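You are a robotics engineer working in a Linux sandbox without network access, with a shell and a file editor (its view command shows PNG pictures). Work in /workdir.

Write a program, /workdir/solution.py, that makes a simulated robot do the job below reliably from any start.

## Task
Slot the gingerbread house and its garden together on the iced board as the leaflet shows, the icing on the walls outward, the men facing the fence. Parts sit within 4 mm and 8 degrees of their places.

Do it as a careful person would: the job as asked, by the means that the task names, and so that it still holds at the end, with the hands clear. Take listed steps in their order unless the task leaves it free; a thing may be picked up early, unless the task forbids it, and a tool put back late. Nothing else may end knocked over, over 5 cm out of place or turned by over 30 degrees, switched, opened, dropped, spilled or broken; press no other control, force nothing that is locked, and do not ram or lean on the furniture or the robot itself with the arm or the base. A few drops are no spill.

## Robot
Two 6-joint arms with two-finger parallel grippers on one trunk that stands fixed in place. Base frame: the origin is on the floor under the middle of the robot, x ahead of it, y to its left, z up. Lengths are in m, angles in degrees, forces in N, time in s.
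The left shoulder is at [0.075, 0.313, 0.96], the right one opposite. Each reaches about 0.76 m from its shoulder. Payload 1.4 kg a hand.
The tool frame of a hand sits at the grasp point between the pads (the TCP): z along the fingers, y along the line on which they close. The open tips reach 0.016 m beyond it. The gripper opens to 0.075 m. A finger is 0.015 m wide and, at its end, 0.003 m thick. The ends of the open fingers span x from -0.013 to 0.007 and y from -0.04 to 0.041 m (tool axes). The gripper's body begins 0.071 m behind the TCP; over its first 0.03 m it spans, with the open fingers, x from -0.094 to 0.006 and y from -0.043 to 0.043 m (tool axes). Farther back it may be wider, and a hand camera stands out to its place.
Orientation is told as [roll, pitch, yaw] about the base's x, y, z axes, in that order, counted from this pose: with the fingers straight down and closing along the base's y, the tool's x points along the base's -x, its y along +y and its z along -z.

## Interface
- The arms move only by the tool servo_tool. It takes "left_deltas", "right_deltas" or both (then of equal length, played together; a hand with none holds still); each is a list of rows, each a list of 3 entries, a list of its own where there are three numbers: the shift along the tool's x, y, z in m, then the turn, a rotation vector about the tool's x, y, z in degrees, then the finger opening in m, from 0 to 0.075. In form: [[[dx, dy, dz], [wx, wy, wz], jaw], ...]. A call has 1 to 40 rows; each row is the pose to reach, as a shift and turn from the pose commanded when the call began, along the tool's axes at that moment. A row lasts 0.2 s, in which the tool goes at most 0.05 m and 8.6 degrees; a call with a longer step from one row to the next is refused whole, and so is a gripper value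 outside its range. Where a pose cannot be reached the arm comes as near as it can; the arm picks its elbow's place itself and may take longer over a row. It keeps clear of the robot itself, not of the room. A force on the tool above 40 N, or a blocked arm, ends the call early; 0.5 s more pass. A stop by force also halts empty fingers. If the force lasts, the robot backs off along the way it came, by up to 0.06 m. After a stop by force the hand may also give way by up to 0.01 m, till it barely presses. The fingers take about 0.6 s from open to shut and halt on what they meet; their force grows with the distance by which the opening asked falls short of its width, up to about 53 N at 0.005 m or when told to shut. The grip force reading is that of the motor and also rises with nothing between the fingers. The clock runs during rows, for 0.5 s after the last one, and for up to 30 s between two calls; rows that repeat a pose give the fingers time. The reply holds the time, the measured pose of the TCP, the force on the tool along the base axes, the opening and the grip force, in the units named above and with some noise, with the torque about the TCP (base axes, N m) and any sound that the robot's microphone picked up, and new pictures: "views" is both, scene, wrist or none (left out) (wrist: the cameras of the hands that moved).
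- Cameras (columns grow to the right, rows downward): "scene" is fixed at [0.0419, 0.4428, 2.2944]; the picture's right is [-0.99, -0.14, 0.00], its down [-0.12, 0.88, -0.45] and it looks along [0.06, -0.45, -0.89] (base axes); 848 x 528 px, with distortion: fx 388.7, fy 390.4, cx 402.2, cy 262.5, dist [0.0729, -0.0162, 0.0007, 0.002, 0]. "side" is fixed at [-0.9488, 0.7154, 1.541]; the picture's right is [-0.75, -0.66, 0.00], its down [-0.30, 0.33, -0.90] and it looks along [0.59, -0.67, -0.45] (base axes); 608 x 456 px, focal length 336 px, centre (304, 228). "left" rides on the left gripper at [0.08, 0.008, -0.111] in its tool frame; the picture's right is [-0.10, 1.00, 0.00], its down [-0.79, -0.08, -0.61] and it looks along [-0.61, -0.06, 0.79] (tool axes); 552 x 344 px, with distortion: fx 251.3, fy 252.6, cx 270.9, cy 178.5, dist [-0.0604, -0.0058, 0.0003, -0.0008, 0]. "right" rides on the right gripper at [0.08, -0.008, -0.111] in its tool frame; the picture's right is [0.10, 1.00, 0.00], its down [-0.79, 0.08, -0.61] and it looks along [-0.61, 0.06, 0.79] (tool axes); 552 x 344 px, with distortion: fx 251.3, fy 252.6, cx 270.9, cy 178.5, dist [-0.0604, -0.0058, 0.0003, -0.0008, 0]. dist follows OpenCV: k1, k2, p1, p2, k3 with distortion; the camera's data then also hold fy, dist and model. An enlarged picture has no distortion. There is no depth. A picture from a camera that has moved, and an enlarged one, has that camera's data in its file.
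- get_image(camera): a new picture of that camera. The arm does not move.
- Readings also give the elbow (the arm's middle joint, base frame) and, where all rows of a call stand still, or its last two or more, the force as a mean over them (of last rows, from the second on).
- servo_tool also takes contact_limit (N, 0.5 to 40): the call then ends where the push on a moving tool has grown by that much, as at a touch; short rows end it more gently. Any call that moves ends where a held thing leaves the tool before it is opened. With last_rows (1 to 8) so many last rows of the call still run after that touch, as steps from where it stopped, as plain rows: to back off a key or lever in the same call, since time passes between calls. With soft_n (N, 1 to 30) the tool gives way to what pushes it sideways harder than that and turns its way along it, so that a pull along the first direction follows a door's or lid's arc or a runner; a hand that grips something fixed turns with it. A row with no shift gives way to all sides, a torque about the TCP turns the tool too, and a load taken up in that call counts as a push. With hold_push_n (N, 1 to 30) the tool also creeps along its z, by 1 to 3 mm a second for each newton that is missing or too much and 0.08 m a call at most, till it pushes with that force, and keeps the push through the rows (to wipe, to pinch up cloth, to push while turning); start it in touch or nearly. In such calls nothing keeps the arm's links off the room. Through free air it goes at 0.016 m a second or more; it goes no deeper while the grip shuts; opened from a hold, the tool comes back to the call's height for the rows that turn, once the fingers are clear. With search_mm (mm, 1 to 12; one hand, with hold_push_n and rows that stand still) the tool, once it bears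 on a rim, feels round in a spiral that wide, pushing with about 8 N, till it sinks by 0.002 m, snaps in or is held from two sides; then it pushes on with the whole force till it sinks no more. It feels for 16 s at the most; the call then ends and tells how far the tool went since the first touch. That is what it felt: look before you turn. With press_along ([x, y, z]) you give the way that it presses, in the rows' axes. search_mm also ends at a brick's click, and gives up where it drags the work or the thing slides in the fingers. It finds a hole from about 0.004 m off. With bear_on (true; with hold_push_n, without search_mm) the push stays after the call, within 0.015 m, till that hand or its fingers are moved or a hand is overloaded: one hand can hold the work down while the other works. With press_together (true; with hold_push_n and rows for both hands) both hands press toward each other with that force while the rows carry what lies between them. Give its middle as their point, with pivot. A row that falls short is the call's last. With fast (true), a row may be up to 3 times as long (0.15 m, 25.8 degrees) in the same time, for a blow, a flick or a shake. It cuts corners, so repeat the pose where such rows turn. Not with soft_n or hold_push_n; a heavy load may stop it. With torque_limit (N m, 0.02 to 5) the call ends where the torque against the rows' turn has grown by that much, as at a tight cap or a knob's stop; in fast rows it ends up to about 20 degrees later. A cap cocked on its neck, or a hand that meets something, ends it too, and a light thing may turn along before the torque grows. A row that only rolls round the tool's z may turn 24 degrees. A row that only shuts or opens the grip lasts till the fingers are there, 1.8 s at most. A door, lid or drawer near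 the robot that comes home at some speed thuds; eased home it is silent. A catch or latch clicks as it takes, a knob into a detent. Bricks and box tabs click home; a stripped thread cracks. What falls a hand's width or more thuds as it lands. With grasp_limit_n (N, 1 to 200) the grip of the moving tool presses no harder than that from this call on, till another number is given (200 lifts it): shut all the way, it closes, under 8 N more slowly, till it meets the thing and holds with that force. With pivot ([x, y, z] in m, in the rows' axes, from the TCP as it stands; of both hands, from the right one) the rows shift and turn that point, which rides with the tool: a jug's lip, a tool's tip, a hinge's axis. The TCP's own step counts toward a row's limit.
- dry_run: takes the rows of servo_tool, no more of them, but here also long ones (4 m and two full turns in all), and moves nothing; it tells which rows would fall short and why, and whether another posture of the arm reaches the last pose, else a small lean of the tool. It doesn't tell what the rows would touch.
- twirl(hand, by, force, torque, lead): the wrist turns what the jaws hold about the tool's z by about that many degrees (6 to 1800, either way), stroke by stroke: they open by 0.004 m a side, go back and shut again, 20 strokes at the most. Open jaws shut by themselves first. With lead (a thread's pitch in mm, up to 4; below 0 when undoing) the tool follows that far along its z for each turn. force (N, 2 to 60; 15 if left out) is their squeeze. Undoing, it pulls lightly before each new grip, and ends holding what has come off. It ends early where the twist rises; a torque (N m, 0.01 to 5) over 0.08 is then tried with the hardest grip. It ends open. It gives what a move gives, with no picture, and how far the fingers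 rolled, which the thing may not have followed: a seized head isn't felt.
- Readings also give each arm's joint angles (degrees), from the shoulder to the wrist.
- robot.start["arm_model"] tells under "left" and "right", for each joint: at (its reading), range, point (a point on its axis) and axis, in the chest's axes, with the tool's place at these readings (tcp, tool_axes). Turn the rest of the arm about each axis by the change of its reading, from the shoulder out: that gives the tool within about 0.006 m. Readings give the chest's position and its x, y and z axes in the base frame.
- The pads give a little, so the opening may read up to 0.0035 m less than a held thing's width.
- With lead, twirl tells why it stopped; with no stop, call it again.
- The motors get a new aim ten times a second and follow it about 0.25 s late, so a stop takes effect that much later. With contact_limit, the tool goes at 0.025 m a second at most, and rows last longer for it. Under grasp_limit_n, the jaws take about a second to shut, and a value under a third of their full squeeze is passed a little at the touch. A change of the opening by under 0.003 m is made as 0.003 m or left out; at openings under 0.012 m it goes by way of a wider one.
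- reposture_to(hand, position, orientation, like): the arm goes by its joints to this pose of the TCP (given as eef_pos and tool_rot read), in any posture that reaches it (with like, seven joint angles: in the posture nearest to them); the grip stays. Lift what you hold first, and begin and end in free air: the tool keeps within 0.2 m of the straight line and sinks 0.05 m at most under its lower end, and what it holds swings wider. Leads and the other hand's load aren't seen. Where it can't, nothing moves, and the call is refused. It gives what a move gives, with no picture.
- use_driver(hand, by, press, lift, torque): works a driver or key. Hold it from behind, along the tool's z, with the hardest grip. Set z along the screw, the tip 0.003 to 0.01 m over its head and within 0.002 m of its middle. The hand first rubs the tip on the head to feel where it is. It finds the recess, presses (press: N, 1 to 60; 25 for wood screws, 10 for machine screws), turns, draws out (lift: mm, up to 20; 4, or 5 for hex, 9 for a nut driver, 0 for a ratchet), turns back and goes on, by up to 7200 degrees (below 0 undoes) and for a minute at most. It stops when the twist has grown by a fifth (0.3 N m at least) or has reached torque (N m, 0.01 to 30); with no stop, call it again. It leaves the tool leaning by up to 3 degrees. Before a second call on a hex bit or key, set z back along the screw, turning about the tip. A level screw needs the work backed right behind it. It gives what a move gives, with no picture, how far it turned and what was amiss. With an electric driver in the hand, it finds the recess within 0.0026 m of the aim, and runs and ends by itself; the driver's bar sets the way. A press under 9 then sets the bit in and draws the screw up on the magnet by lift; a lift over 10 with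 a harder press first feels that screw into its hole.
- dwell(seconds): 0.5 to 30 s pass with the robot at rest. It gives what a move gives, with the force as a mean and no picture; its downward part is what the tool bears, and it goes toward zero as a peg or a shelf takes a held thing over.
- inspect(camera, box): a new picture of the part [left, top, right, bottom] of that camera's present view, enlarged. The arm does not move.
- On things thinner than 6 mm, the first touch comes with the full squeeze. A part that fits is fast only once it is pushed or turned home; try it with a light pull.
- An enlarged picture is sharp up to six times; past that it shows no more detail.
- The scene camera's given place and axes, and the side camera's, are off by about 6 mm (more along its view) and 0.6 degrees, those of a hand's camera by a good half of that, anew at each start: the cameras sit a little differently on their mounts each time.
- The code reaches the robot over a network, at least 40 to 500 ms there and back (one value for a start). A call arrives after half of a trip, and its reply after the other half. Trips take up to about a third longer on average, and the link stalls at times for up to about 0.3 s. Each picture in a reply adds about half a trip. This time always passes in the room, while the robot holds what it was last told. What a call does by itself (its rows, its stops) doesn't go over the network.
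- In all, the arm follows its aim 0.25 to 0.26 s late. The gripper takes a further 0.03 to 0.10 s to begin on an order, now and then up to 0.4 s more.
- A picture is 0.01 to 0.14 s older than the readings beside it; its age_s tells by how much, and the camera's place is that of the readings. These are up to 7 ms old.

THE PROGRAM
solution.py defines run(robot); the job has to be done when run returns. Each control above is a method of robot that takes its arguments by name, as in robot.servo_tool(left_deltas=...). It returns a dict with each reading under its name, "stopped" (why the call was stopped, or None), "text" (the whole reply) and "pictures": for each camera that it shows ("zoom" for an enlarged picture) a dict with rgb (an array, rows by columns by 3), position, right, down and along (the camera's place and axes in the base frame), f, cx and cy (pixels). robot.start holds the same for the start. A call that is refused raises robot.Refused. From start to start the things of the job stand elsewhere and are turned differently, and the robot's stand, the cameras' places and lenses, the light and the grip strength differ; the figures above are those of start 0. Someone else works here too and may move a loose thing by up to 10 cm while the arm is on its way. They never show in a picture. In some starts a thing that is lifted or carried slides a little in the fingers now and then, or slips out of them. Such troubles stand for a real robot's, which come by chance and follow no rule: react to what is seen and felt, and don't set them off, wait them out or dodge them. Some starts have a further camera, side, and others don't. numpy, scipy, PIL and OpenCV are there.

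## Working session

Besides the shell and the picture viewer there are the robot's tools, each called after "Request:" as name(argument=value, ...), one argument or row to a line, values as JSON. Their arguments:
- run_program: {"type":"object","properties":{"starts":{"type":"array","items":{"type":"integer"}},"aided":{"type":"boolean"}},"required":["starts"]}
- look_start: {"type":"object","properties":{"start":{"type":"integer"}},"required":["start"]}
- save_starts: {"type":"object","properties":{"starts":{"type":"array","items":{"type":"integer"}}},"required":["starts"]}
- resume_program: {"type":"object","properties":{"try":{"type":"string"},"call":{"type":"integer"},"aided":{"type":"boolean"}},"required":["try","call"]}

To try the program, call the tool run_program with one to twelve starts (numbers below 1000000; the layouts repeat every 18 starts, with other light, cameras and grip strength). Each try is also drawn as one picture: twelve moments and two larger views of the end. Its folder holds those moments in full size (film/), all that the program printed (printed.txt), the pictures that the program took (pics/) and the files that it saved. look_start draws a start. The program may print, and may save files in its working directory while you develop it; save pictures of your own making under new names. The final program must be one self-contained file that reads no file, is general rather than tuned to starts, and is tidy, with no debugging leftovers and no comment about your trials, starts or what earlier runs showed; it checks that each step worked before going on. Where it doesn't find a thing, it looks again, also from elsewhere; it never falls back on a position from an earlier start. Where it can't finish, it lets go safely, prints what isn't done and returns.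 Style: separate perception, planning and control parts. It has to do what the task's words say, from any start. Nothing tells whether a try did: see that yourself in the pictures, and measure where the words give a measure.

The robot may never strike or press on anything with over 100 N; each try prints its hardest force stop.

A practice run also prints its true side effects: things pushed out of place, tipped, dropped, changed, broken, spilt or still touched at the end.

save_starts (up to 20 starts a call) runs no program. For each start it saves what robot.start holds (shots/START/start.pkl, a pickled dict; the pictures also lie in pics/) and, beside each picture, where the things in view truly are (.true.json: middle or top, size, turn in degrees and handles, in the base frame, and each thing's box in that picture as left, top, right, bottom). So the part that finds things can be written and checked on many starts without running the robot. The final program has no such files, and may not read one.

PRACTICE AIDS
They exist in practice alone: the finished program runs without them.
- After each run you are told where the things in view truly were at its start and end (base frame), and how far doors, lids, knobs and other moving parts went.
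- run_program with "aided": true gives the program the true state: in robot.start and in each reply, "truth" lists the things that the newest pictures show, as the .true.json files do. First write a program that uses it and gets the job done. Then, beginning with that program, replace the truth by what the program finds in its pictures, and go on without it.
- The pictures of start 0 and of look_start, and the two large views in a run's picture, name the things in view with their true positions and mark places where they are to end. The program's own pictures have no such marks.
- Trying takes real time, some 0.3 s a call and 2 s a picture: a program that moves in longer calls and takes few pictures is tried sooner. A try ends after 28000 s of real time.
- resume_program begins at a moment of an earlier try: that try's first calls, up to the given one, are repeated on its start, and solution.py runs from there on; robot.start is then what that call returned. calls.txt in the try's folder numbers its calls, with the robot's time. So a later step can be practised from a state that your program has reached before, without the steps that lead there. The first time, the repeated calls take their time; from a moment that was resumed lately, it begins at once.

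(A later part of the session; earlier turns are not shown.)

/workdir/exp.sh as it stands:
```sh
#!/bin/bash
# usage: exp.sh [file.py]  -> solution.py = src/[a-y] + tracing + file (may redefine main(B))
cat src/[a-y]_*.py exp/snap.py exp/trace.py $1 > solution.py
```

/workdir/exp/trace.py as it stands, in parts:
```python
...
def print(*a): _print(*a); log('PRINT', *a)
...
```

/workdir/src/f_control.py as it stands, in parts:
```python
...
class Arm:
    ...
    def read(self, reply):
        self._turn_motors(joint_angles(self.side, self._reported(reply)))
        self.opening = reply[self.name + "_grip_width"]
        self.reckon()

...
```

```bash
cd /workdir && cat src/f_control.py
```

```text
# ======================================================================================
# Control
# ======================================================================================

FRICTION = np.array([0.38, 0.79, 0.9, 0.74, 0.65, 0.68]) * DEG
SAG = np.array([0, 0.11, 0.14, 0.04, 0, 0]) * DEG
BACKLASH = np.array([0.16, 0.07, 0.03, 0.08, 0.1, 0.1]) * DEG
STIFFNESS = np.array([80, 80, 80, 10, 10, 10])
GRIP_FORCE, SLAB_GRIP_FORCE = 25, 50


def friction(joints):
    """By how much each joint trails its command; the shoulder and the wrist do more so as they bear more."""
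    upper_arm, hand = np.sin(joints[1]), np.sin(joints[1:4].sum())
    return FRICTION + np.array([0, 0.83 * upper_arm + 0.18 * hand, 0, 0.4 * hand, 0, 0]) * DEG


class Arm:
    """One arm. Goals are true poses of the tool; joint offsets, backlash and friction are allowed for here."""

    def __init__(self, robot, name):
        self.robot, self.name, self.side = robot, name, SIDES[name]
        self.tool = Body(name + " hand", GRIPPER)
        self.camera = Body("camera", None, CAMERA_MOUNTS[name], self.tool)
        self.hold = Body("hold", None, None, self.tool)
        self.offsets, self.residual = np.zeros(6), np.eye(4)
        self.play = np.zeros(6)
        self.lag = np.zeros((2, 6))
        self.motors = joint_angles(self.side, self._reported(robot.start))
        self.command, self.jaw, self.squeeze = None, WIDE_OPEN, GRIP_FORCE
        self.load = self.way_out = None
        self.read(robot.start)

    @property
    def links(self):
        return self.motors - self.play

    @property
    def joints(self):
        return self.links + self.offsets

    def _reported(self, reply):
        roll, pitch, yaw = np.array(reply[self.name + "_tool_rot"]) * DEG
        return pose(*reply[self.name + "_eef_pos"], yaw, pitch, roll) @ FINGERS_DOWN

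    def _turn_motors(self, motors):
        self.play = np.clip(self.play + motors - self.motors, -BACKLASH, BACKLASH)
        self.motors = motors

    def read(self, reply):
        self._turn_motors(joint_angles(self.side, self._reported(reply)))
        self.opening = reply[self.name + "_grip_width"]
        self.reckon()

    def reckon(self):
        """Set the tool's pose from the joints and from what the last picture showed."""
        self.tool.local = tool_pose(self.side, self.joints) @ self.residual

    def correct(self, T):
        """A picture shows that the tool is at this pose."""
        self.residual = inverse(tool_pose(self.side, self.joints)) @ T
        self.reckon()

    def solve(self, T):
        """Joint angles for one pose of the tool or for an array of them."""
        return joint_angles(self.side, T @ inverse(self.residual))

    def margin(self, joints):
        return np.minimum(joint_margin(joints - self.offsets), joint_margin(joints) + 3)

    def within_range(self, joints):
        return np.clip(joints, *(JOINT_RANGE + [3 * DEG, -3 * DEG] + self.offsets[:, None]).T)

    def _take_command(self):
        """Rows count from the commanded pose, so make that known: command the pose at which the arm is."""
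        self.command = self.motors - SAG
        T = tool_pose(self.side, self.command)
        angles = Rotation.from_matrix((T @ FINGERS_DOWN)[:3, :3]).as_euler("xyz", degrees=True)
        try:
            self.read(self.robot.reposture_to(hand=self.name, position=T[:3, 3].tolist(), orientation=angles.tolist()))
        except self.robot.Refused:
            pass

    def _send(self, commands):
        """Play joint commands, a row each, or more rows where a step is too long for one."""
        if self.command is None:
            self._take_command()
        rows = [self.command]
        for command in np.clip(commands, *(JOINT_RANGE + [0.5 * DEG, -0.5 * DEG]).T):
            step = gap(*tool_pose(self.side, np.array([rows[-1], command])))
            count = 1 + int(max(np.linalg.norm(step[:3]) / 0.044, np.linalg.norm(step[3:]) / (7.6 * DEG)))
            rows += list(np.linspace(rows[-1], command, count + 1)[1:])
        for first in range(1, len(rows), 40):
            origin, *poses = tool_pose(self.side, np.array(rows[first - 1:first + 40]))
            deltas = [[step[:3].tolist(), (step[3:] / DEG).tolist(), self.jaw]
                      for step in (gap(origin, T) for T in poses)]
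            reply = self.robot.servo_tool(**{self.name + "_deltas": deltas}, views="none", grasp_limit_n=self.squeeze)
            if reply["stopped"] or "short" in reply["text"]:
                self.command = None
                self.read(reply)
                raise Setback(f"the {self.name} arm stopped ({reply['stopped'] or 'it fell short'})")
        self.command = rows[-1]
        return reply

    def follow(self, path):
        """Pass through joint angles, a row each. Returns the way (-1 to 1) in which each joint turned last."""
        way, last, motors, commands = np.zeros(6), self.joints, [], []
        for joints in path:
            way = np.clip(way + (joints - last) / (0.1 * DEG), -1, 1)
            motors.append(joints - self.offsets + BACKLASH * way + self.play * (1 - np.abs(way)))
            band = friction(joints) + (self.lag[1] - self.lag[0]) / 2
            commands.append(motors[-1] - SAG + self.lag.mean(0) + way * band)
            last = joints
        reply = self._send(commands + commands[-1:])
        for passed in motors[:-2]:
            self._turn_motors(passed)
        self.read(reply)
        return way

    def line(self, *goals, pace=0.012):
        """Go straight from goal to goal, `pace` metres in a row."""
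        poses = [self.tool.world]
        for goal in goals:
            start = poses[-1]
            step = gap(start, goal)
            count = 1 + int(max(np.linalg.norm(step[:3]), np.linalg.norm(step[3:]) * 0.12) / pace)
            poses += [start @ from_step(step * k / count) for k in range(1, count + 1)]
        return self.follow(self.within_range(self.solve(np.array(poses[1:]))))

    def settle(self, goal, points, tolerance, tries=2):
        """In free air, bring points that ride on the tool to their places at `goal`, learning the joints' lag."""
        for _ in range(tries):
            if np.linalg.norm(apply(goal, points) - apply(self.tool.world, points), axis=1).max() < tolerance:
                break
            way = self.line(goal)
            short = np.clip(self.solve(goal) - self.joints, -0.4 * DEG, 0.4 * DEG)
            self.lag = np.clip(self.lag + 0.25 * short * (way == [[-1], [1]]), -0.4 * DEG, 0.4 * DEG)

    def push(self, point, steps):
        """Pass through (pose, force, rows): at each pose, press on with the force at a point that rides on the tool."""
        path = [self.joints]
        for T, force, rows in steps:
            joints, local = self.solve(T), force @ T[:3, :3]
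            bend = np.r_[local, np.cross(point, local)] @ jacobian(self.side, joints) / STIFFNESS
            path += list(np.linspace(path[-1], joints + bend, rows + 1)[1:])
        self.follow(self.within_range(np.array(path[1:])))

    def drag(self, poses):
        """Take something that slides on the table through poses of the tool, pulling harder where it trails."""
        pull, limit = np.zeros(3), np.array([18, 18, 2.5])
        for number, T in enumerate([*poses, *[poses[-1]] * 5]):
            goal = self.solve(T)
            slopes = (np.kron(np.eye(2), T[:3, :3]) @ jacobian(self.side, goal))[[0, 1, 5]]
            self.follow(np.linspace(self.joints, goal, 5)[1:] + pull @ slopes / STIFFNESS)
            behind = slopes @ (goal - self.joints)
            if (np.abs(behind) > [0.06, 0.06, 30 * DEG]).any():
                raise Setback("it does not slide")
            if number >= len(poses) - 1 and (np.abs(behind) < [0.005, 0.005, 2 * DEG]).all():
                break
            pull = np.clip(pull + 0.9 * np.linalg.solve(slopes / STIFFNESS @ slopes.T, behind), -limit, limit)

    def pinch(self, width, squeeze=GRIP_FORCE):
        self.set_jaw(0, squeeze)
        if not self.grips(width):
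            raise Setback(f"the fingers shut to {self.opening / MM:.0f} mm instead of {width / MM:.0f}")

    def grips(self, width):
        return -0.0045 < self.opening - width < 0.002

    def back_out(self):
        """Leave a tight place by the way that was kept for it."""
        if self.way_out is not None:
            way_out, self.way_out = self.way_out, None
            self.line(way_out, pace=0.007)

    def set_jaw(self, opening, squeeze=GRIP_FORCE):
        """Stand still, pushing on nothing, and open or shut the fingers."""
        self.read(self._send([self.motors - SAG]))
        self.jaw, self.squeeze = float(min(opening, WIDE_OPEN)), squeeze
        for _ in range(4):
            before = self.opening
            self.read(self._send([self.command]))
            if abs(self.opening - opening) < 0.002 or abs(self.opening - before) < 0.0005:
                break


class Seating:
    """Works a held part down into its place. Heights, shifts and forces are in the axes of that place."""

    PRESS, NUDGE, HOME = 1.6, 1.8, 0.003
    PECKS = np.array([0, 1, -1, 2, -2]) * 1.6 * MM

    def __init__(self, arm, part, slab, goal, attempt):
        self.arm, self.part, self.slab, self.goal, self.attempt = arm, part, slab, goal, attempt
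        self.slant, self.aim = Slant(), np.zeros(3)

    @property
    def held(self):
        return self.arm.hold.local @ self.part.local

    def tool(self, height, shift=0.0, turn=(0, 0, 0), corner=np.zeros(3)):
        """The tool's pose with the part so high over its place, shifted, and turned about a corner."""
        moved = from_step(np.r_[corner + self.aim + shift + height * UP, turn]) @ pose(*-corner)
        return self.slab.world @ self.goal @ moved @ inverse(self.held)

    def slanted(self, slant, height, share=1.0):
        return self.tool(height, -slant.setbacks.sum(0), slant.turn * share, slant.corner)

    def start(self, height):
        return self.slanted(self.slant, height)

    def offset(self):
        """How far the corner that goes first is from its place."""
        return apply(inverse(self.slab.world @ self.goal) @ self.part.world, self.slant.corner) - self.slant.corner

    def height(self):
        return self.offset()[2]

    def push(self, steps):
        axes = (self.slab.world @ self.goal)[:3, :3]
        self.arm.push(apply(self.held, self.slant.corner), [(T, axes @ force, rows) for T, force, rows in steps])

    def hover(self):
        height, (low, high) = self.part.kind.entry + 0.006, self.part.shape.box
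        self.arm.line(self.start(height), pace=0.008)
        self.arm.settle(self.start(height), apply(self.held, box_points(low, [*high[:2], low[2]], 1)), 0.003)

    def enter(self):
        """Set the low corner into the opening, slide it up to the sides, and set the part upright."""
        slant, level = self.slant, self.part.kind.entry
        shift, down = -slant.setbacks.sum(0), -self.PRESS * UP
        steps = [(self.start(level - 0.002), 0 * UP, 3), (self.start(level - 0.002), down / 2, 1)]
        for way, setback in zip(slant.ways, slant.setbacks):
            shift = shift + setback + way * MM
            T = self.tool(level - 0.0025, shift, slant.turn, slant.corner)
            steps += [(T, self.NUDGE * way + down / 2, 4), (T, self.NUDGE * way + down / 2, 1),
                      (T, 0.3 * self.NUDGE * way + down, 2)]
        upright = self.tool(level - 0.004, shift, corner=slant.corner)
        self.push(steps + [(upright, 0.3 * self.NUDGE * slant.ways.sum(0) + down, 4)])
        if self.height() < level - 0.0025:
            self.aim = np.clip(self.offset() * [1, 1, 0] - 0.5 * MM * slant.ways.sum(0), -0.004, 0.004)

    def lower(self):
        """Go down step by step till the part is home or sticks, also to a light press."""
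        for force in (0, self.PRESS):
            before = np.inf
            while self.HOME < self.height() < before - 0.003:
                before = self.height()
                self.push([(self.tool(max(before - (0.004 if force else 0.012), -0.001)), -force * UP, 3)])

    def work_home(self):
        """Bring the part in; where it sticks, lift it a little and try beside that spot. Returns if it is home."""
        entry, across = self.part.kind.entry, np.array([1, (-1) ** self.attempt, 0])
        first = self.aim
        for peck in self.PECKS:
            if peck:
                self.aim = first + peck * across
                if self.height() > entry - 0.004:
                    self.hover()
                else:
                    self.arm.line(self.tool(self.height() + 0.005), pace=0.004)
            if len(self.slant.ways) and self.height() > entry:
                self.enter()
            self.lower()
            if self.height() < min(0.006, entry / 2 + 0.001):
                return True
        return False
```

```bash
cd /workdir && cat src/g_job.py
```

```text
# ======================================================================================
# The job
# ======================================================================================

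class Builder:
    def __init__(self, robot):
        self.arms = {name: Arm(robot, name) for name in SIDES}
        self.world = World(self.arms)
        self.eyes, self.planner = Eyes(robot, self.world), Planner(self.world)
        self.parked, self.attempts = set(), dict.fromkeys(self.world.parts, 0)

    # ---- moving about ----

    def other(self, arm):
        return next(each for each in self.arms.values() if each is not arm)

    def move(self, arm, joints):
        self.parked.discard(arm)
        arm.back_out()
        arm.follow(self.planner.route(arm, arm.within_range(joints)))

    def park(self, arm):
        if arm not in self.parked:
            self.move(arm, arm.solve(pose(0.3, 0.42 * arm.side, ARM_BASE[2]) @ FINGERS_DOWN))
            self.parked.add(arm)

    def travel(self, arm, joints):
        """Take an arm to joint angles, once the other arm is out of its way."""
        self.park(self.other(arm))
        self.move(arm, joints)

    def recover(self):
        """After a setback: note what has left the fingers, open them if they hold no part, and back out."""
        for arm in self.arms.values():
            if arm.load is not None and arm.opening < arm.load.kind.width - 0.0045:
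                arm.load.hang_on(None)
                arm.load.found, arm.load = False, None
            if arm.load is None and arm.jaw == 0:
                arm.set_jaw(arm.opening + 0.006)
            arm.back_out()

    def persist(self, what, step, tries):
        """Do a step, and after a setback do it again. Returns whether it has worked."""
        for number in range(tries + 1):
            try:
                if number:
                    self.recover()
                if number < tries:
                    step()
                    return True
            except Setback as setback:
                print(f"{what}: {setback}")
        return False

    # ---- finding things ----

    def look_for(self, arm, points, distance, found, tries=4):
        """Look at points from one side after another, till `found()` is true of the picture."""
        used = []
        for _ in range(tries):
            self.park(self.other(arm))
            self.move(arm, self.planner.choose_view(arm, self.eyes.latest[arm], points, distance, used=used))
            used.append(arm.camera.world[:3, 3])
            self.eyes.picture(arm)
            if found():
                return True
        return False

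    def find_slab(self, arm, slab, reach=0.135, turn=36 * DEG):
        eyes, points = self.eyes, apply(slab.world, slab.shape.sparse)
        if not self.look_for(arm, points, 0.36, lambda: (slab.found and eyes.track(arm, slab))
                             or eyes.find(arm, slab, reach, turn)):
            raise Setback(f"the {slab.name} is nowhere to be seen")

    def find_loose(self, part):
        """Find a roof or the ridge stick, on or about its rack or in front of the board."""
        arm, world, eyes = self.arms[part.hand], self.world, self.eyes
        rack = world.racks[part.hand]
        front = apply(rack.world, np.array([45 * arm.side, -170, 0]) * MM)
        between = np.mean([apply(each.world, np.array([0, -190, 0]) * MM) for each in world.racks.values()], axis=0)
        for centre, slab in ((front, rack), (between, world.board)):
            def found():
                eyes.track(arm, slab)
                return eyes.find_loose(arm, part, centre, 0.19)
            if self.look_for(arm, centre + box_points((-0.12, -0.15, 0), (0.12, 0.15, 0), 0.04), 0.34, found, 2):
                return
        raise Setback(f"the {part.name} is nowhere to be seen")

    def survey(self):
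        world, eyes, board = self.world, self.eyes, self.world.board
        board.local = pose(0.43, 0, world.table + board.height)
        for arm in self.arms.values():
            eyes.calibrate(arm)
            if eyes.find(arm, board, *((0.06, 12 * DEG) if board.found else (0.18, np.pi))):
                eyes.balance_on_board(arm)
        for hand, arm in self.arms.items():
            self.find_slab(arm, board, 0.18, np.pi)
            eyes.balance_on_board(arm)
            rack = world.racks[hand]
            rack.local = pose(0.53, 0.35 * arm.side, world.table + rack.height, -90 * DEG)
            self.find_slab(arm, rack, 0.15)
            for part in world.parts:
                if part.hand == hand and part.lies:
                    if not eyes.find_loose(arm, part, apply(rack.world, np.array([45 * arm.side, -170, 0]) * MM), 0.19):
                        self.find_loose(part)
        world.note_extent()

    def approach(self, arm, slab, target, above):
        """Go to a height over the pose `target()` and look at the slab. Returns if that pose is still the same."""
        before = target()
        self.travel(arm, arm.solve(shifted(before, UP * (above + 0.02))))
        if slab is not None and not self.eyes.locate(arm, slab):
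            self.find_slab(arm, slab)
            self.travel(arm, arm.solve(shifted(target(), UP * (above + 0.02))))
        return np.abs(gap(before, target()) / spread(25, 8)).max() < 1

    @staticmethod
    def reach_in(arm, target, above, play):
        """Come down on a pose from straight above, with the finger tips within `play` of their way."""
        tips = np.array([[0, 0, 0.01]])
        arm.line(shifted(target, UP * above))
        arm.settle(shifted(target, UP * above), tips, play)
        arm.way_out = shifted(target, UP * above)
        arm.line(target, pace=0.007)
        arm.settle(target, tips, 0.0018)
        if arm.tool.world[2, 3] > target[2, 3] + 0.004:
            raise Setback("the fingers have met something")

    # ---- sliding the board and the racks ----

    def slide(self, slab, way):
        """Pinch a slab and slide it along a way, or as far along it as one grip reaches."""
        for part in self.planner.in_the_way(slab, self.planner.stages(slab, way)):
            self.persist(part.name, lambda: self.stow(part), 2)
        arm, grip, width, opening, count = self.planner.choose_handle(slab, self.planner.stages(slab, way))
        arm.jaw = opening
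        if not self.approach(arm, slab, lambda: slab.world @ grip, 0.035):
            raise Setback(f"the {slab.name} has been moved")
        self.reach_in(arm, slab.world @ grip, 0.035, (opening - width) / 3)
        arm.pinch(width, SLAB_GRIP_FORCE if width > THICK * MM else GRIP_FORCE)
        grip = inverse(slab.world) @ arm.tool.world
        try:
            arm.drag(self.planner.stages(slab, way)[1:count] @ grip)
        finally:
            now = arm.tool.world @ inverse(grip)
            slab.local = pose(*now[:2, 3], slab.world[2, 3], yaw_of(now))
            self.world.estimator.loosen(slab, 0.01, 4 * DEG)
        arm.set_jaw(opening)
        arm.way_out = shifted(arm.tool.world, UP * 0.055)
        arm.back_out()
        if not self.eyes.locate(arm, slab):
            self.find_slab(arm, slab)

    def arrange(self, slab):
        """Slide a slab to where the arms reach all of it."""
        for _ in range(3):
            way = self.planner.working_place(slab)
            if way is not None:
                self.slide(slab, way)

    def restore(self, rack):
        """Slide a rack back to where it lay."""
        for _ in range(3):
            short = rack.lay_at[0, 3] - rack.world[0, 3]
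            if short > 0.022:
                self.slide(rack, [shifted(rack.world, [short, 0, 0])])

    # ---- one part ----

    def pick(self, arm, part, slab, place):
        """Take a part from where it is, with a grip that suits a place on a slab. Returns that place as it suits."""
        eyes, kind = self.eyes, part.kind
        if not part.found:
            self.find_loose(part)
        choice = self.planner.choose_grip(arm, part, slab.world @ place @ kind.turns)
        if choice is None:
            raise Setback("no grip reaches it")
        _, grip, goal, arm.jaw = choice
        goal, above = inverse(slab.world) @ goal, self.planner.reach_down(part)
        if not self.approach(arm, part.parent, lambda: part.world @ grip, above):
            raise Setback("it has been moved")
        if part.parent is None:
            eyes.picture(arm)
        if not (eyes.refit_loose(arm, part) if part.seat is None else eyes.refit_seated(arm, part, False)):
            part.found = part.seat is not None
            raise Setback("it is not where it was")
        target = part.world @ grip
        self.reach_in(arm, target, above, (arm.jaw - kind.width) / 4)
        arm.pinch(kind.width, kind.squeeze)
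        off = gap(target, arm.tool.world) * [1, 0, 1, 0, 1, 0]
        lift = part.world[:3, 2] * (kind.rise + 0.01) if part.parent is self.world.board else UP * 0.045
        arm.load, arm.hold.local, part.seat, part.fitted = part, np.eye(4), None, False
        part.parent, part.local = arm.hold, inverse(grip @ from_step(off))
        arm.way_out = shifted(arm.tool.world, lift)
        arm.back_out()
        return goal

    def watch(self, arm, part, later):
        """Bring the other hand's camera to where it sees the held part from the side, clear of the holding hand
        now and at a later pose. Returns that arm, or None if there is no such place."""
        watcher, points = self.other(arm), apply(part.world, part.shape.sparse[::3])
        try:
            watcher.jaw = WIDE_OPEN
            self.move(watcher, self.planner.choose_view(
                watcher, self.eyes.latest[watcher], points, 0.28, arm.tool.world[:3, 1],
                avoid=[Body("hand", GRIPPER, later)], backdrop=self.world.board))
        except Setback:
            return None
        return watcher

    def bring_over(self, seating):
        """Bring a held part over its place, and see how it sits in the fingers. The other hand's camera sees that
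        best: at the place itself if the part faces it there, or else on the way. Returns that arm if it stays."""
        arm, part, board = seating.arm, seating.part, self.world.board
        height = part.kind.rise + 0.008
        faces = seating.slab is board and abs(seating.tool(0)[1, 1]) > 0.7
        if not faces:
            self.travel(arm, self.planner.choose_showing(arm))
            self.eyes.align(arm, self.watch(arm, part, arm.tool.world), part, board)
        seating.slant = self.planner.choose_slant(seating, seating.attempt)
        self.travel(arm, arm.solve(seating.start(height)))
        watcher = self.watch(arm, part, seating.tool(0)) if faces else None
        self.eyes.align(arm, watcher, part, seating.slab)
        if np.linalg.norm(gap(arm.tool.world, seating.start(height))[:3]) > 0.03:
            raise Setback(f"the {seating.slab.name} has been moved")
        return watcher

    def insert(self, arm, part, slab, goal):
        """Work a held part into a place on a slab. Returns the arm that has the best view of it."""
        seating = Seating(arm, part, slab, goal, self.attempts[part])
        self.attempts[part] += 1
        watcher = self.bring_over(seating)
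        if slab is self.world.board:
            seating.goal = shifted(goal, part.place()[:3, 3] - part.goal[:3, 3])
        arm.way_out = shifted(seating.start(part.kind.rise), UP * 0.005)
        seating.hover()
        if not seating.work_home():
            raise Setback("it does not go in")
        return watcher or arm

    def let_go(self, arm, part, slab):
        arm.set_jaw(part.kind.width + RELEASE)
        part.hang_on(slab)
        arm.load = None
        arm.way_out = shifted(arm.tool.world, part.world[:3, 2] * (self.planner.reach_down(part) + 0.015))
        arm.back_out()

    def check(self, arm, part):
        """Whether a picture shows the part in its seat."""
        if not (self.eyes.locate(arm, part.parent) and self.eyes.refit_seated(arm, part, True)):
            return False
        off = gap(part.seat, part.local)
        return np.linalg.norm(off[:3]) < 0.0035 and np.linalg.norm(off[3:]) < 7 * DEG

    def carry(self, part, slab, place):
        """Take a part, unless it is in the hand already, and put it in a place on a slab."""
        arm = self.arms[part.hand]
        if arm.load is part:
            goal = self.planner.nearest_goal(arm, part, slab, place)
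        else:
            goal = self.pick(arm, part, slab, place)
        viewer = self.insert(arm, part, slab, goal)
        self.let_go(arm, part, slab)
        part.local = part.seat = goal
        if not self.check(viewer, part):
            raise Setback("it does not sit in its place")
        part.fitted = slab is self.world.board
        if part.lies and not part.fitted:
            part.seat = None

    def stow(self, part):
        self.carry(part, self.world.racks[part.hand], part.home)

    # ---- the whole ----

    def build(self):
        world = self.world
        self.survey()
        for slab in world.slabs[::-1]:
            self.persist(slab.name, lambda: self.arrange(slab), 3)
        for part in world.parts:
            if not self.persist(part.name, lambda: self.carry(part, world.board, part.goal), 4):
                break
        for rack in world.racks.values():
            self.persist(rack.name, lambda: self.restore(rack), 3)
        for arm in self.arms.values():
            self.park(arm)


def run(robot):
    Builder(robot).build()
```

```bash
cd /workdir && cat exp/snap.py exp/trace.py exp/keep.py exp/off.py exp/sim.py lib.py ed.py sh.py /tmp/t.py
```

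```text
# ---------- development snapshots ----------
def snap_objects(B):
    W = B.world; A = list(B.arms.values())
    return [W, W.estimator, *W.slabs, *W.parts, *A, *(x for a in A for x in (a.tool, a.camera, a.hold))]
SNAP_KEYS = 'front back unseen state covariance local parent found fitted seat lay_at offsets residual play lag motors command jaw squeeze load way_out opening hand'.split()
def snap_take(B):
    O = snap_objects(B); ids = {id(o): i for i, o in enumerate(O)}
    enc = lambda v: ('ref', ids[id(v)]) if id(v) in ids else ('arr', v.tolist()) if isinstance(v, np.ndarray) else ('val', v if v is None or isinstance(v, (str, bool)) else float(v))
    return dict(o=[{k: enc(v) for k, v in vars(o).items() if k in SNAP_KEYS} for o in O], bal=[b.tolist() for b in B.eyes.balance.values()])
def snap_put(B, s):
    O = snap_objects(B)
    for o, d in zip(O, s['o']):
        for k, (t, v) in d.items(): setattr(o, k, O[v] if t == 'ref' else np.array(v) if t == 'arr' else v)
    for a, b in zip(B.arms.values(), s['bal']): B.eyes.balance[a] = np.array(b)


# ---------- development tracing (not part of the final file) ----------
import time, traceback, pickle, os
np.set_printoptions(precision=1, suppress=True, linewidth=200)
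LOG = open('log.txt', 'w', buffering=1); DEV = dict(t=0, n=0, B=None, goal=None, calls=0, depth=0)
_print = print
def log(*a): _print('%5.0f' % DEV['t'], ' ' * DEV['depth'], *a, file=LOG)
def mmdeg(s): return '[%s]' % ' '.join('%.1f' % v for v in np.r_[s[:3] / MM, s[3:] / DEG])
def overlay(pic, contours, name, k=2):
    im = cv2.resize(np.clip(pic.rgb, 0, 255).astype('u1'), None, fx=k, fy=k, interpolation=cv2.INTER_CUBIC)
    for c in contours:
        if c.picture is pic and len(c.points):
            for p, m, s, cr in zip(c.pixels(), c.misfit(), c.strength, c.crease):
                col = ((0, 200, 255) if cr else (0, 255, 0)) if s > 0.1 and abs(m) < 1.3 else (255, 0, 255)
                cv2.circle(im, (int((p[0] * k - .5) * 16), int((p[1] * k - .5) * 16)), 16, col, -1, cv2.LINE_AA, 4)
    cv2.imwrite('o_%s.jpg' % name, im[:, :, ::-1], [1, 85])
def traced(cls, name, after=None, before=None):
    f = getattr(cls, name)
    def g(self, *a, **k):
        names = ' '.join(x.name for x in a if hasattr(x, 'name'))
        if before: log('>', name, names); before(self, *a)
        t = time.process_time(); DEV['depth'] += 1
        try: r = f(self, *a, **k)
        finally: DEV['depth'] -= 1
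        if after:
            s = after(self, r, *a)
            if s is not None: log(name, names, s, '(%.1fs)' % (time.process_time() - t) if time.process_time() - t > .6 else '')
        return r
    setattr(cls, name, g)
_fit_init = Fit.__init__
def fit_init(self, pictures, *a, **k): _fit_init(self, pictures, *a, **k); DEV['fit'] = self; self.pictures = pictures; self.pic_list = pictures
Fit.__init__ = fit_init
_enl = Eyes.enlarged
def enlarged(self, arm, points): DEV['zoom'] = _enl(self, arm, points); return DEV['zoom']
Eyes.enlarged = enlarged
def shot(arm, tag, extra=()):
    DEV['n'] += 1; B = DEV['B']; scene = B.world.scene(); z = DEV.get('zoom')
    for pic, end in ((B.eyes.latest[arm], ''), (z, '_z')):
        if pic is None or pic.camera is not arm.camera: continue
        cs = [Contour(pic, b, scene) for b in scene if b.shape is not GRIPPER]
        for c in cs: c.match(3)
        overlay(pic, cs, '%03d_%s%s' % (DEV['n'], tag, end))
        if end: DEV['zoom'] = None
    return '#%d' % DEV['n']
def err(arm):
    if arm.load is None or DEV['goal'] is None: return None
    return mmdeg(gap(DEV['slab'].world @ DEV['goal'], arm.load.world))
def slabs(s): return '%.3f %.3f %.1f' % (*s.world[:2, 3], yaw_of(s.world) / DEG)
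_read = Arm.read
import re
def read(self, reply):
    if reply is not DEV.get('reply') and 'text' in reply:
        odd = [l for l in reply['text'].splitlines() if not re.match(r'(time_s|left_|right_|chest|picture|(left|right) joints allow|$)', l)]
        if odd and DEV['B']: log('TEXT', odd)
    _read(self, reply); DEV['t'] = reply['time_s']; DEV['calls'] += 1; DEV['reply'] = reply
Arm.read = read
traced(Eyes, '_fit_slab', lambda s, r, *a: DEV.setdefault('q', []).append('%.2f' % r.score))
traced(Eyes, '_fit_lying', lambda s, r, *a: DEV.setdefault('q', []).append('%.2f' % r.score))
_best = best_of
def best_of(fits):
    f = _best(fits); DEV['best'] = f.score if f else 0; return f
def quals(): return ','.join(DEV.pop('q', []))
traced(Eyes, 'track', lambda s, r, arm, slab: '%s %s %s res %s' % (r, quals(), slabs(slab), mmdeg(to_step(arm.residual))) + ('' if r else shot(arm, 'track')))
traced(Eyes, 'find', lambda s, r, arm, slab, *a: '%s %s %s %s %s' % (r, quals(), slabs(slab), arm.offsets / DEG, shot(arm, 'find')))
traced(Eyes, 'find_loose', lambda s, r, arm, part, *a: '%s %s %s z%.3f %s' % (r, quals(), slabs(part), part.world[2, 3], shot(arm, 'loose')))
traced(Eyes, 'refit_loose', lambda s, r, arm, part: '%s %s>%.2f %s z%.3f tilt %.0f %s' % (r, quals(), DEV['best'], slabs(part), part.world[2, 3], np.arccos(min(1, abs(part.world[2, 2]))) / DEG, shot(arm, 'refit')))
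traced(Eyes, 'refit_seated', lambda s, r, arm, part, c: '%s %.2f %s %s' % (r, DEV['best'], mmdeg(gap(part.seat, part.local)), shot(arm, 'refit')))
traced(Eyes, 'align', lambda s, r, arm, w, part, *a: '%.2f hold %s %s %s %s' % (r, mmdeg(to_step(arm.hold.local)), ' '.join(mmdeg(gap(p.seat, p.local)) for p in part.rests_on if p.fitted), shot(arm, 'align'), shot(w, 'watch') if w else ''))
traced(Seating, 'enter', lambda s, r: 'corner %s aim %s' % (s.offset() / MM, s.aim[:2] / MM))
traced(Arm, 'push', lambda s, r, *a: err(s))
traced(Arm, 'line', lambda s, r, *a: err(s))
traced(Arm, 'set_jaw', lambda s, r, *a: '%.1f' % (s.opening / MM))
traced(Planner, 'choose_grip', lambda s, r, *a: r and 'score %.1f lean %.0f open %.0f' % (r[0], np.arcsin(r[1][2, 0]) / DEG, r[3] / MM))
traced(Planner, 'choose_view', lambda s, r, *a: '')
traced(Seating, 'work_home', lambda s, r: r, lambda s: None)
traced(Builder, 'insert', lambda s, r, *a: DEV.update(goal=None), lambda s, arm, part, slab, goal: DEV.update(goal=goal, slab=slab))
traced(Builder, 'carry', lambda s, r, *a: 'done', lambda s, *a: None)
traced(Builder, 'slide', lambda s, r, slab, way: slabs(slab), lambda s, slab, way: log('  from', slabs(slab), 'to', way[-1][:2, 3] * 1e3))
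traced(Planner, 'choose_handle', lambda s, r, *a: '%s %s lean %.0f n %d' % (r[0].name, r[1][:3, 3] * 1e3, np.arcsin(r[1][2, 0]) / DEG, r[4]))
def print(*a): _print(*a); log('PRINT', *a)
SN = open('snaps.pkl', 'wb')
class Counted:
    def __init__(s, r): s.r, s.n, s.start, s.Refused = r, 0, r.start, r.Refused
    def __getattr__(s, name):
        def f(**k):
            s.n += 1; r = getattr(s.r, name)(**k)
            if name in ('get_image', 'inspect'): DEV['pic'] = s.n; snap('pic', call=s.n, cam=k['camera'], zoom=name == 'inspect')
            return r
        return f
def snap(tag, **k): pickle.dump(dict(tag=tag, t=DEV['t'], n=DEV['n'], at=DEV['B'].eyes.robot.n, s=snap_take(DEV['B']), **k), SN); SN.flush()
traced(Builder, 'pick', None, lambda s, arm, part, *a: snap('pick', part=part.name))
def run(robot):
    robot = Counted(robot); B = DEV['B'] = Builder(robot); t0 = time.time()
    try: main(B)
    except Exception: log(traceback.format_exc()); print(traceback.format_exc().splitlines()[-1])
    print('t %.0f calls %d real %.0f cpu %.0f' % (DEV['t'], DEV['calls'], time.time() - t0, time.process_time()), 'fitted:', ''.join('01'[int(p.fitted)] for p in B.world.parts))
def main(B): B.build()
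JL = []
_follow = Arm.follow
def follow(self, path):
    m0 = self.motors.copy(); j0 = self.joints.copy(); way = _follow(self, path)
    JL.append(dict(t=DEV['t'], h=self.name, m0=m0, m=self.motors.copy(), c=self.command.copy(), way=way, want=path[-1] - j0, miss=self.joints - path[-1], n=len(path), load=self.load is not None, lag=self.lag.copy()))
    pickle.dump(JL, open('joints.pkl', 'wb')); return way
Arm.follow = follow
def main(B):
    world = B.world
    B.survey()
    for slab in world.slabs[::-1]:
        B.persist(slab.name, lambda: B.arrange(slab), 3)
    for part in world.parts:
        if not B.persist(part.name, lambda: B.carry(part, world.board, part.goal), 3):
            arm = B.arms[part.hand]
            if arm.load is not None:
                if not B.persist('stow', lambda: B.stow(part), 1):
                    arm.set_jaw(0.03); part.hang_on(None); part.found = False; arm.load = None
    for arm in B.arms.values():
        B.park(arm)
"offline perception harness: replays stored pictures with the world state at that moment"
import sys,os,time; sys.path.insert(0,'/workdir')
exec(open('/workdir/lib.py').read()); exec(open('/workdir/exp/snap.py').read())
class Fake:
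    Refused=Exception
    def __init__(s,run): s.run=run; s.start=pickle.load(open('/workdir/shots/0/start.pkl','rb')); s.next={}
    def get_image(s,camera): return dict(pictures={camera:loadpic(s.next[camera])})
def snaps(run):
    out=[]
    with open(run+'/snaps.pkl','rb') as f:
        while True:
            try: out.append(pickle.load(f))
            except EOFError: break
    files=sorted((f[:-4] for f in glob.glob(run+'/pics/*.png') if '/000_' not in f),key=lambda f:int(os.path.basename(f).split('_')[0]))
    for s,f in zip([s for s in out if s['tag']=='pic'],files): s['file']=f
    return out
def mmdeg(s): return '[%s]' % ' '.join('%.1f' % v for v in np.r_[s[:3] / MM, s[3:] / DEG])
def setup(run,sn):
    R=Fake(run); B=Builder(R); snap_put(B,sn['s']); R.next[sn['cam']]=sn['file']
    for p in B.world.parts:
        if hasattr(p,'slotted'):
            p.seat=None
            if p.parent in B.world.slabs and p.slotted:
                c=(p.goal if p.parent is B.world.board else p.home)@p.kind.turns
                p.seat=min(c,key=lambda T:np.linalg.norm(gap(T,p.local)[3:]))
    return B,B.arms[sn['cam']]
def main_slab(B,arm):
    pic=B.eyes.latest[arm]; c=arm.camera.world; p=c[:3,3]+c[:3,2]*(B.world.table-c[2,3])/min(c[2,2],-.3)
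    if arm.load is None: return min(B.world.slabs,key=lambda s:np.linalg.norm(apply(s.world,s.shape.box.mean(0))-(p+arm.tool.world[:3,3])/2))
    return min(B.world.slabs,key=lambda s:np.linalg.norm(apply(s.world,s.shape.box.mean(0))-arm.tool.world[:3,3]))
def view(B,arm,k=2,pic=None,bodies=None):
    pic=pic or B.eyes.latest[arm]; sc=B.world.scene(); cs=[Contour(pic,b,sc) for b in bodies or sc]
    for c in cs: c.match(3)
    return draw(pic,cs,k)
def crop(im,pic,pts,k=2,size=(400,400),pad=15):
    px=pic.project(pts); c=(px.min(0)+px.max(0))/2*k; r=(np.ptp(px,axis=0).max()/2+pad)*k
    return cv2.resize(cv2.getRectSubPix(np.ascontiguousarray(im),(int(2*r),int(2*r)),(float(c[0]),float(c[1]))),size,interpolation=cv2.INTER_CUBIC)
"offline planning harness: perfect perception, exact motion"
import sys,os; sys.path.insert(0,'/workdir'); os.chdir('/workdir')
from lib import *
import time
np.set_printoptions(precision=1,suppress=True,linewidth=200)
def layout(n):
    T={}
    for f in glob.glob(f'shots/{n}/pics/*.true.json'):
        d=json.load(open(f)); d=d if isinstance(d,list) else d.get('things',d)
        for t in d: T[(t['name'],tuple(t['centre']))]=t
    return lambda nm:[t for (k,_),t in sorted(T.items(),key=lambda kv:-kv[0][1][1]) if k==nm]
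V=int(os.environ.get('V',0)); S={}
def note(k,v,f=min): S['cur'][k]=f(S['cur'].get(k,v),v)
def follow(self,path):
    P=S['B'].planner; pts=P.hand_points(self); T=tool_pose(self.side,np.array(path))
    skip=[self.tool,self.load]+([] if S['travel'] else S['B'].world.slabs+[p for p in S['B'].world.parts if p is S.get('part') or self.load is not None])
    r=P.room(apply(T,pts),skip).min()*1e3
    if S['travel']: note('room',r)
    note('marg',joint_margin(np.array(path)-self.offsets).min()); S['rows']+=len(path)+3
    self.motors=path[-1]-self.offsets; self.opening=self.jaw if self.jaw else self.opening; self.reckon(); return np.zeros(6)
Arm.follow=follow
def set_jaw(self,o,s=0): self.jaw=min(o,WIDE_OPEN); self.opening=self.jaw
Arm.set_jaw=set_jaw
def pinch(self,w,s=0): self.jaw=0; self.opening=w
Arm.pinch=pinch
_line=Arm.line
def line(self,*g,**k):
    r=_line(self,*g,**k); note('miss',np.linalg.norm(gap(g[-1],self.tool.world)[:3])*1e3,max); return r
Arm.line=line
def work_home(self): self.arm.line(self.tool(0)); return True
Seating.work_home=work_home
_move=Builder.move
def move(self,arm,j):
    arm.back_out(); S['travel']=True
    try: _move(self,arm,j)
    finally: S['travel']=False
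Builder.move=move
for nm in('locate','align','track','picture'): setattr(Eyes,nm,lambda *a,**k:True)
Eyes.refit_seated=Eyes.refit_loose=lambda *a,**k:True
_cg=Planner.choose_grip
def cg(self,arm,part,goals):
    r=_cg(self,arm,part,goals); S['part']=part
    if r: S['cur']['score']=r[0]; S['cur']['lean']=np.arcsin(r[1][2,0])/DEG; S['cur']['open']=r[3]/MM
    return r
Planner.choose_grip=cg
_ch=Planner.choose_handle
def ch(self,slab,st):
    r=_ch(self,slab,st); S['cur'].setdefault('h',[]).append('%s(%.0f,%.0f)t%.0f %d/%d'%(r[0].name[0],*r[1][:2,3]*1e3,np.arcsin(r[1][2,0])/DEG,r[4],len(st))); return r
Planner.choose_handle=ch
_cs=Planner.choose_slant
def cs(self,st,att):
    r=_cs(self,st,att); S['cur']['slants']=len({id(_cs(self,st,k)) for k in range(8)}); T=st.slanted(r,st.part.kind.entry)
    S['cur']['smarg']=st.arm.margin(st.arm.solve(T)); S['cur']['sroom']=self.room(apply(T,self.hand_points(st.arm)),[st.part,st.slab,*self.hands,*st.part.rests_on]).min()*1e3; return r
Planner.choose_slant=cs
_w=Builder.watch
def watch(self,arm,part,later):
    w=_w(self,arm,part,later)
    if w is None: S['cur']['NOWATCH']=1; return w
    eye=w.camera.world[:3,3]; pts=apply(part.world,part.shape.sparse); lens=self.eyes.latest[w]
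    S['cur']['face']=abs(unit(pts.mean(0)-eye)@arm.tool.world[:3,1])*100
    sc=[b for b in self.world.scene() if b is not part and b is not w.tool]
    S['cur']['vis']=(lens.shows(lens.project(pts))&~hidden(eye,pts,sc)).mean()*100
    return w
Builder.watch=watch
_p=Builder.persist
def persist(self,what,step,tries):
    old=S['cur']; S['cur']=c={}; t=time.process_time(); r=_p(self,what,step,1); S['cur']=old
    bad=not r or c.get('room',9)<3 or c.get('marg',9)<2.9 or c.get('miss',0)>2 or 'NOWATCH' in c or c.get('vis',99)<40 or c.get('score',9)<3 or c.get('smarg',9)<3 or c.get('sroom',9)<1
    if c and(V or bad or 'h' in c): print('  %-13s'%what,'' if r else 'FAILED',' '.join('%s %s'%(k,v if k=='h' else '%.0f'%v) for k,v in c.items()),'%.0fs'%(time.process_time()-t))
    if not r:
        for p in self.world.parts:
            if p.name==what: p.parent,p.local,p.seat=self.world.board,p.goal,p.goal; self.arms[p.hand].load=None
    return True
Builder.persist=persist
STICKS={2:(.22,.0,60),3:(.27,-.05,100),5:(.28,-.05,80),7:(.29,-.05,120),8:(.37,0,90),16:(.28,.05,70),17:(.34,-.05,100)}
def setup(n,seed):
    class R: start=pickle.load(open(f'shots/{n}/start.pkl','rb'))
    B=S['B']=Builder(R()); W=B.world; g=layout(n); rnd=np.random.default_rng(seed*100+n); S.update(cur={},travel=False,rows=0)
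    def survey():
        for arm in B.arms.values():
            arm.offsets=rnd.normal(0,2.5*DEG,6)*(seed>0); arm.reckon(); p=B.eyes.latest[arm]=Picture(R.start['pictures'][arm.name],arm.camera); p.block(arm.tool,0.075)
        for slab,nm in zip(W.slabs,('iced cake board','door gable','window gable')):
            t=g(nm)[0]; slab.local=pose(*t['centre'][:2],W.table+slab.height,t['yaw']*DEG)
            for b in W.group(slab): b.found=True
        for p,t in zip(W.parts[5:7],g('gingerbread roof')):
            p.local=pose(*t['centre'][:2],t['centre'][2]-.0115,t['yaw']*DEG,t['tilt']*DEG); p.found=True; p.hang_on(W.support(p.world[:3,3]))
        p=W.parts[7]; p.found=True
        if n in STICKS: p.local=pose(*STICKS[n][:2],W.table+.006,STICKS[n][2]*DEG)
        else: p.parent=W.racks['right']; p.local=p.home if n not in(4,6,12) else placed(-60,-87,6,10)
        W.note_extent()
    B.survey=survey; return B
if __name__=='__main__':
    seed=int(sys.argv[2]) if len(sys.argv)>2 else 0
    for n in (range(18) if sys.argv[1]=='all' else map(int,sys.argv[1].split(','))):
        print('layout',n,flush=True); B=setup(n,seed); B.build()
import glob,json,pickle
for _f in sorted(glob.glob('/workdir/src/[a-y]_*.py')): exec(compile(open(_f).read(),_f,'exec'))
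np.set_printoptions(precision=4,suppress=True,linewidth=170)
def loadpic(base):
    p=json.load(open(base+'.json')); p['rgb']=cv2.imread(base+'.png')[:,:,::-1].copy(); return p
def mk(base):
    d=loadpic(base); return Picture(d,Body('cam',None,Picture.reported_pose(d)))
def draw(pic,contours,k=2):
    im=cv2.resize(np.clip(pic.rgb,0,255).astype('u1'),None,fx=k,fy=k,interpolation=cv2.INTER_CUBIC)
    im[cv2.resize(pic.blocked,None,fx=k,fy=k,interpolation=0)>0,2]=110
    for c in contours:
        if c.picture is not pic or not len(c.points): continue
        for p,m,s,cr in zip(c.pixels(),c.misfit(),c.strength,c.crease):
            col=((0,200,255) if cr else (0,255,0)) if s>0.1 and abs(m)<1.2 else (255,0,255)
            cv2.circle(im,(int((p[0]*k-.5)*16),int((p[1]*k-.5)*16)),16,col,-1,cv2.LINE_AA,4)
    return im
def wr(n,im): cv2.imwrite(n,np.ascontiguousarray(im[:,:,::-1]))
def sheet(ims,cols,size=(552,344),name='/workdir/v/a.png'):
    ims=[cv2.resize(i,size,interpolation=cv2.INTER_AREA) for i in ims]
    while len(ims)%cols: ims.append(ims[0]*0)
    wr(name,np.vstack([np.hstack(ims[r:r+cols]) for r in range(0,len(ims),cols)]))
def edge_table(contours,prism,cap=None):
    "mean outward offset (mm) of found edges per polygon side"
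    acc={}
    for c in contours:
        if not len(c.points): continue
        L=c.points@prism.axes.T; m=c.misfit(); T=c.body.world
        for i,(p,l) in enumerate(zip(c.points,L)):
            if c.strength[i]<0.3 or c.crease[i] or min(abs(l[2]-prism.low),abs(l[2]-prism.high))>1e-6: continue
            rel=l[:2]-prism.starts; sh=np.clip((rel*prism.sides).sum(1)/(prism.sides**2).sum(1),0,1); d=np.linalg.norm(rel-sh[:,None]*prism.sides,axis=1); j=d.argmin()
            if d[j]>1e-5: continue
            n=np.r_[unit(prism.sides[j])[::-1]*[1,-1],0]@prism.axes
            a=c.picture.project(apply(T,np.array([p,p+n*1e-3]))); g=(a[1]-a[0])@c.normals[i]
            if abs(g)>0.6: acc.setdefault(j,[]).append(m[i]/g)
    return {j:(np.median(v),len(v)) for j,v in sorted(acc.items())}
def show_edges(contours,prism,minlen=3):
    for j,(m,n) in edge_table(contours,prism).items():
        if np.linalg.norm(prism.sides[j])*1e3>minlen: print('  (%.1f,%.1f)-(%.1f,%.1f) %+.2f n%d'%(*prism.starts[j]*1e3,*(prism.starts[j]+prism.sides[j])*1e3,m,n),end=';')
    print()
class Rig:
    "offline stand-in for an arm: frames for a saved picture"
    def __init__(s,h,d,w=0.075,mount=None,err=None):
        s.reading=Body('r',None,Picture.reported_pose(d)@inverse(CAMERA_MOUNTS[h])); s.hand=Body('h',None,err,s.reading)
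        s.camera=Body('c',None,CAMERA_MOUNTS[h].copy() if mount is None else mount,s.hand)
        s.fingers=[Body('f',FINGERS[k],pose(y=k*w/2),s.hand) for k in(-1,1)]; s.w=w
        s.pic=Picture(d,s.camera)
    def calib(s):
        s.pic.blocked[:]=0
        sp={s.camera:spread(np.array([2.2,2.2,5]),0.2)}; exp={s.camera:s.camera.local}
        s.pic.block(s.hand,None)
        Search(s.pic,s.hand,s.fingers,s.fingers).refine(sp,[3*MM,1.5*MM])
        f=Fit([s.pic],s.fingers,sp,s.fingers,(5,3,2,2),exp); s.pic.block(s.hand,s.w); return f
def scatter(x,y,c,xr,yr,title='',w=260,h=200):
    im=np.full((h,w,3),255,'u1'); P=lambda a,b:(int((np.clip(a,*xr)-xr[0])/(xr[1]-xr[0])*(w-6)+3),int(h-3-(np.clip(b,*yr)-yr[0])/(yr[1]-yr[0])*(h-6)))
    for g in np.arange(-5,5,.5): cv2.line(im,P(g,yr[0]),P(g,yr[1]),(0,0,0) if g==0 else (220,220,220)); cv2.line(im,P(xr[0],g),P(xr[1],g),(0,0,0) if g==0 else (220,220,220))
    for a,b,k in zip(x,y,c): cv2.circle(im,P(a,b),3,(int(127+127*k),40,int(127-127*k)),-1)
    cv2.putText(im,title,(4,12),0,.4,(0,0,0)); return im
def sub(f,a,b,n=1):
    f='/workdir/src/'+f if '/' not in f else f
    s=open(f).read(); assert a in s,(f,a); open(f,'w').write(s.replace(a,b) if n==0 else s.replace(a,b,n))
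def between(f,a,b,new):
    f='/workdir/src/'+f if '/' not in f else f
    s=open(f).read(); i=s.index(a); j=s.index(b,i+1) if b else len(s); open(f,'w').write(s[:i]+new+s[j:])
import sys,glob,cv2,numpy as np
run=sorted(glob.glob('/workdir/runs/%s*'%sys.argv[1].rstrip('/')))[0]; fs=[]
for n in sys.argv[2:]:
    fs+=sorted(glob.glob(run+'/o_%03d_*.jpg'%int(n))) if n.isdigit() else sorted(glob.glob(run+'/'+n))
cols=1 if len(fs)==1 else 2 if len(fs)<=4 else 3; w={1:1104,2:800,3:552}[cols]
ims=[cv2.resize(cv2.imread(f),(w,int(w*.623)),interpolation=cv2.INTER_AREA) for f in fs]
for i,f in zip(ims,fs): cv2.putText(i,f.split('/')[-1][:-4],(4,16),0,.5,(0,255,255),1)
while len(ims)%cols: ims.append(ims[0]*0)
cv2.imwrite('/workdir/v/a.png',np.vstack([np.hstack(ims[r:r+cols]) for r in range(0,len(ims),cols)]))
import sys; sys.path.insert(0,'/workdir')
import os,pickle; os.makedirs('/tmp/w',exist_ok=True); os.chdir('/tmp/w')
exec(open('/workdir/solution.py').read())
class R:
    start=pickle.load(open('/workdir/shots/14/start.pkl','rb'))
    class Refused(Exception): pass
    def reposture_to(s,**k): print(k); raise R.Refused()
run(R())
```

```bash
cd /workdir && ls runs | tail -8 && ls runs/021_start14 | head -30 && python - <<'E'
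import json,glob
f=sorted(glob.glob('/workdir/runs/021_start14/pics/*zoom*.json'))[:1]
print(f); 
for x in f: print(open(x).read()[:900])
E
```

```text
020_start14
020_start4
020_start6
020_start8
021_start1
021_start10
021_start14
021_start15
calls.txt
film
film.png
joints.pkl
log.txt
o_001_find.jpg
o_002_find.jpg
o_003_find.jpg
o_004_loose.jpg
o_005_find.jpg
o_006_loose.jpg
o_007_loose.jpg
o_008_refit.jpg
o_009_align.jpg
o_010_watch.jpg
o_011_align.jpg
o_012_refit.jpg
o_013_refit.jpg
o_014_align.jpg
o_015_watch.jpg
o_016_align.jpg
o_017_refit.jpg
o_018_refit.jpg
o_019_align.jpg
o_020_watch.jpg
o_021_refit.jpg
o_022_refit.jpg
o_023_align.jpg
o_024_watch.jpg
o_025_refit.jpg
['/workdir/runs/021_start14/pics/234_zoom.json']
{"position": [0.1919, 0.3155, 0.9284], "right": [-0.3128, 0.9493, -0.031], "down": [0.7268, 0.2602, 0.6356], "along": [0.6115, 0.1763, -0.7713], "f": 388.5, "cx": 266.7, "cy": 300.2, "age_s": 0.024}
```

```bash
cd /workdir && ./exp.sh exp/keep.py && timeout 300 python /tmp/t.py 2>&1 | tail -5; cat /tmp/w/log.txt | head -20
```

```text
{'hand': 'right', 'position': [0.29427813297321026, -0.1576585348360529, 1.02217606973035], 'orientation': [0.8293735211654517, -0.25954307254290154, 0.2997069760359402]}
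AttributeError: 'R' object has no attribute 'servo_tool'
t 0 calls 2 real 2 cpu 3 fitted: 0000000000000000
    0  find left board True 0.97,0.26,0.19,0.32 0.346 -0.033 -88.6 [-0.2  0.8  1.   1.9 -1.5  0.1] #1 (1.3s)
    0  find right board True 0.98,0.98,0.98,0.98 0.386 -0.023 -80.3 [ 0.2  0.  -0.3 -2.7  2.1 -0.2] #2 (0.7s)
    0  PRINT {'hand': 'right', 'position': [0.29427813297321026, -0.1576585348360529, 1.02217606973035], 'orientation': [0.8293735211654517, -0.25954307254290154, 0.2997069760359402]}
    0  Traceback (most recent call last):
  File "<string>", line 2139, in run
  File "<string>", line 2152, in main
  File "<string>", line 1836, in survey
  File "<string>", line 1810, in find_slab
  File "<string>", line 1800, in look_for
  File "<string>", line 1763, in park
  File "<string>", line 1759, in move
  File "<string>", line 2146, in follow
  File "<string>", line 1584, in follow
  File "<string>", line 1567, in _send
  File "<string>", line 2131, in f
AttributeError: 'R' object has no attribute 'servo_tool'

    0  PRINT AttributeError: 'R' object has no attribute 'servo_tool'
    0  PRINT t 0 calls 2 real 2 cpu 3 fitted: 0000000000000000
```

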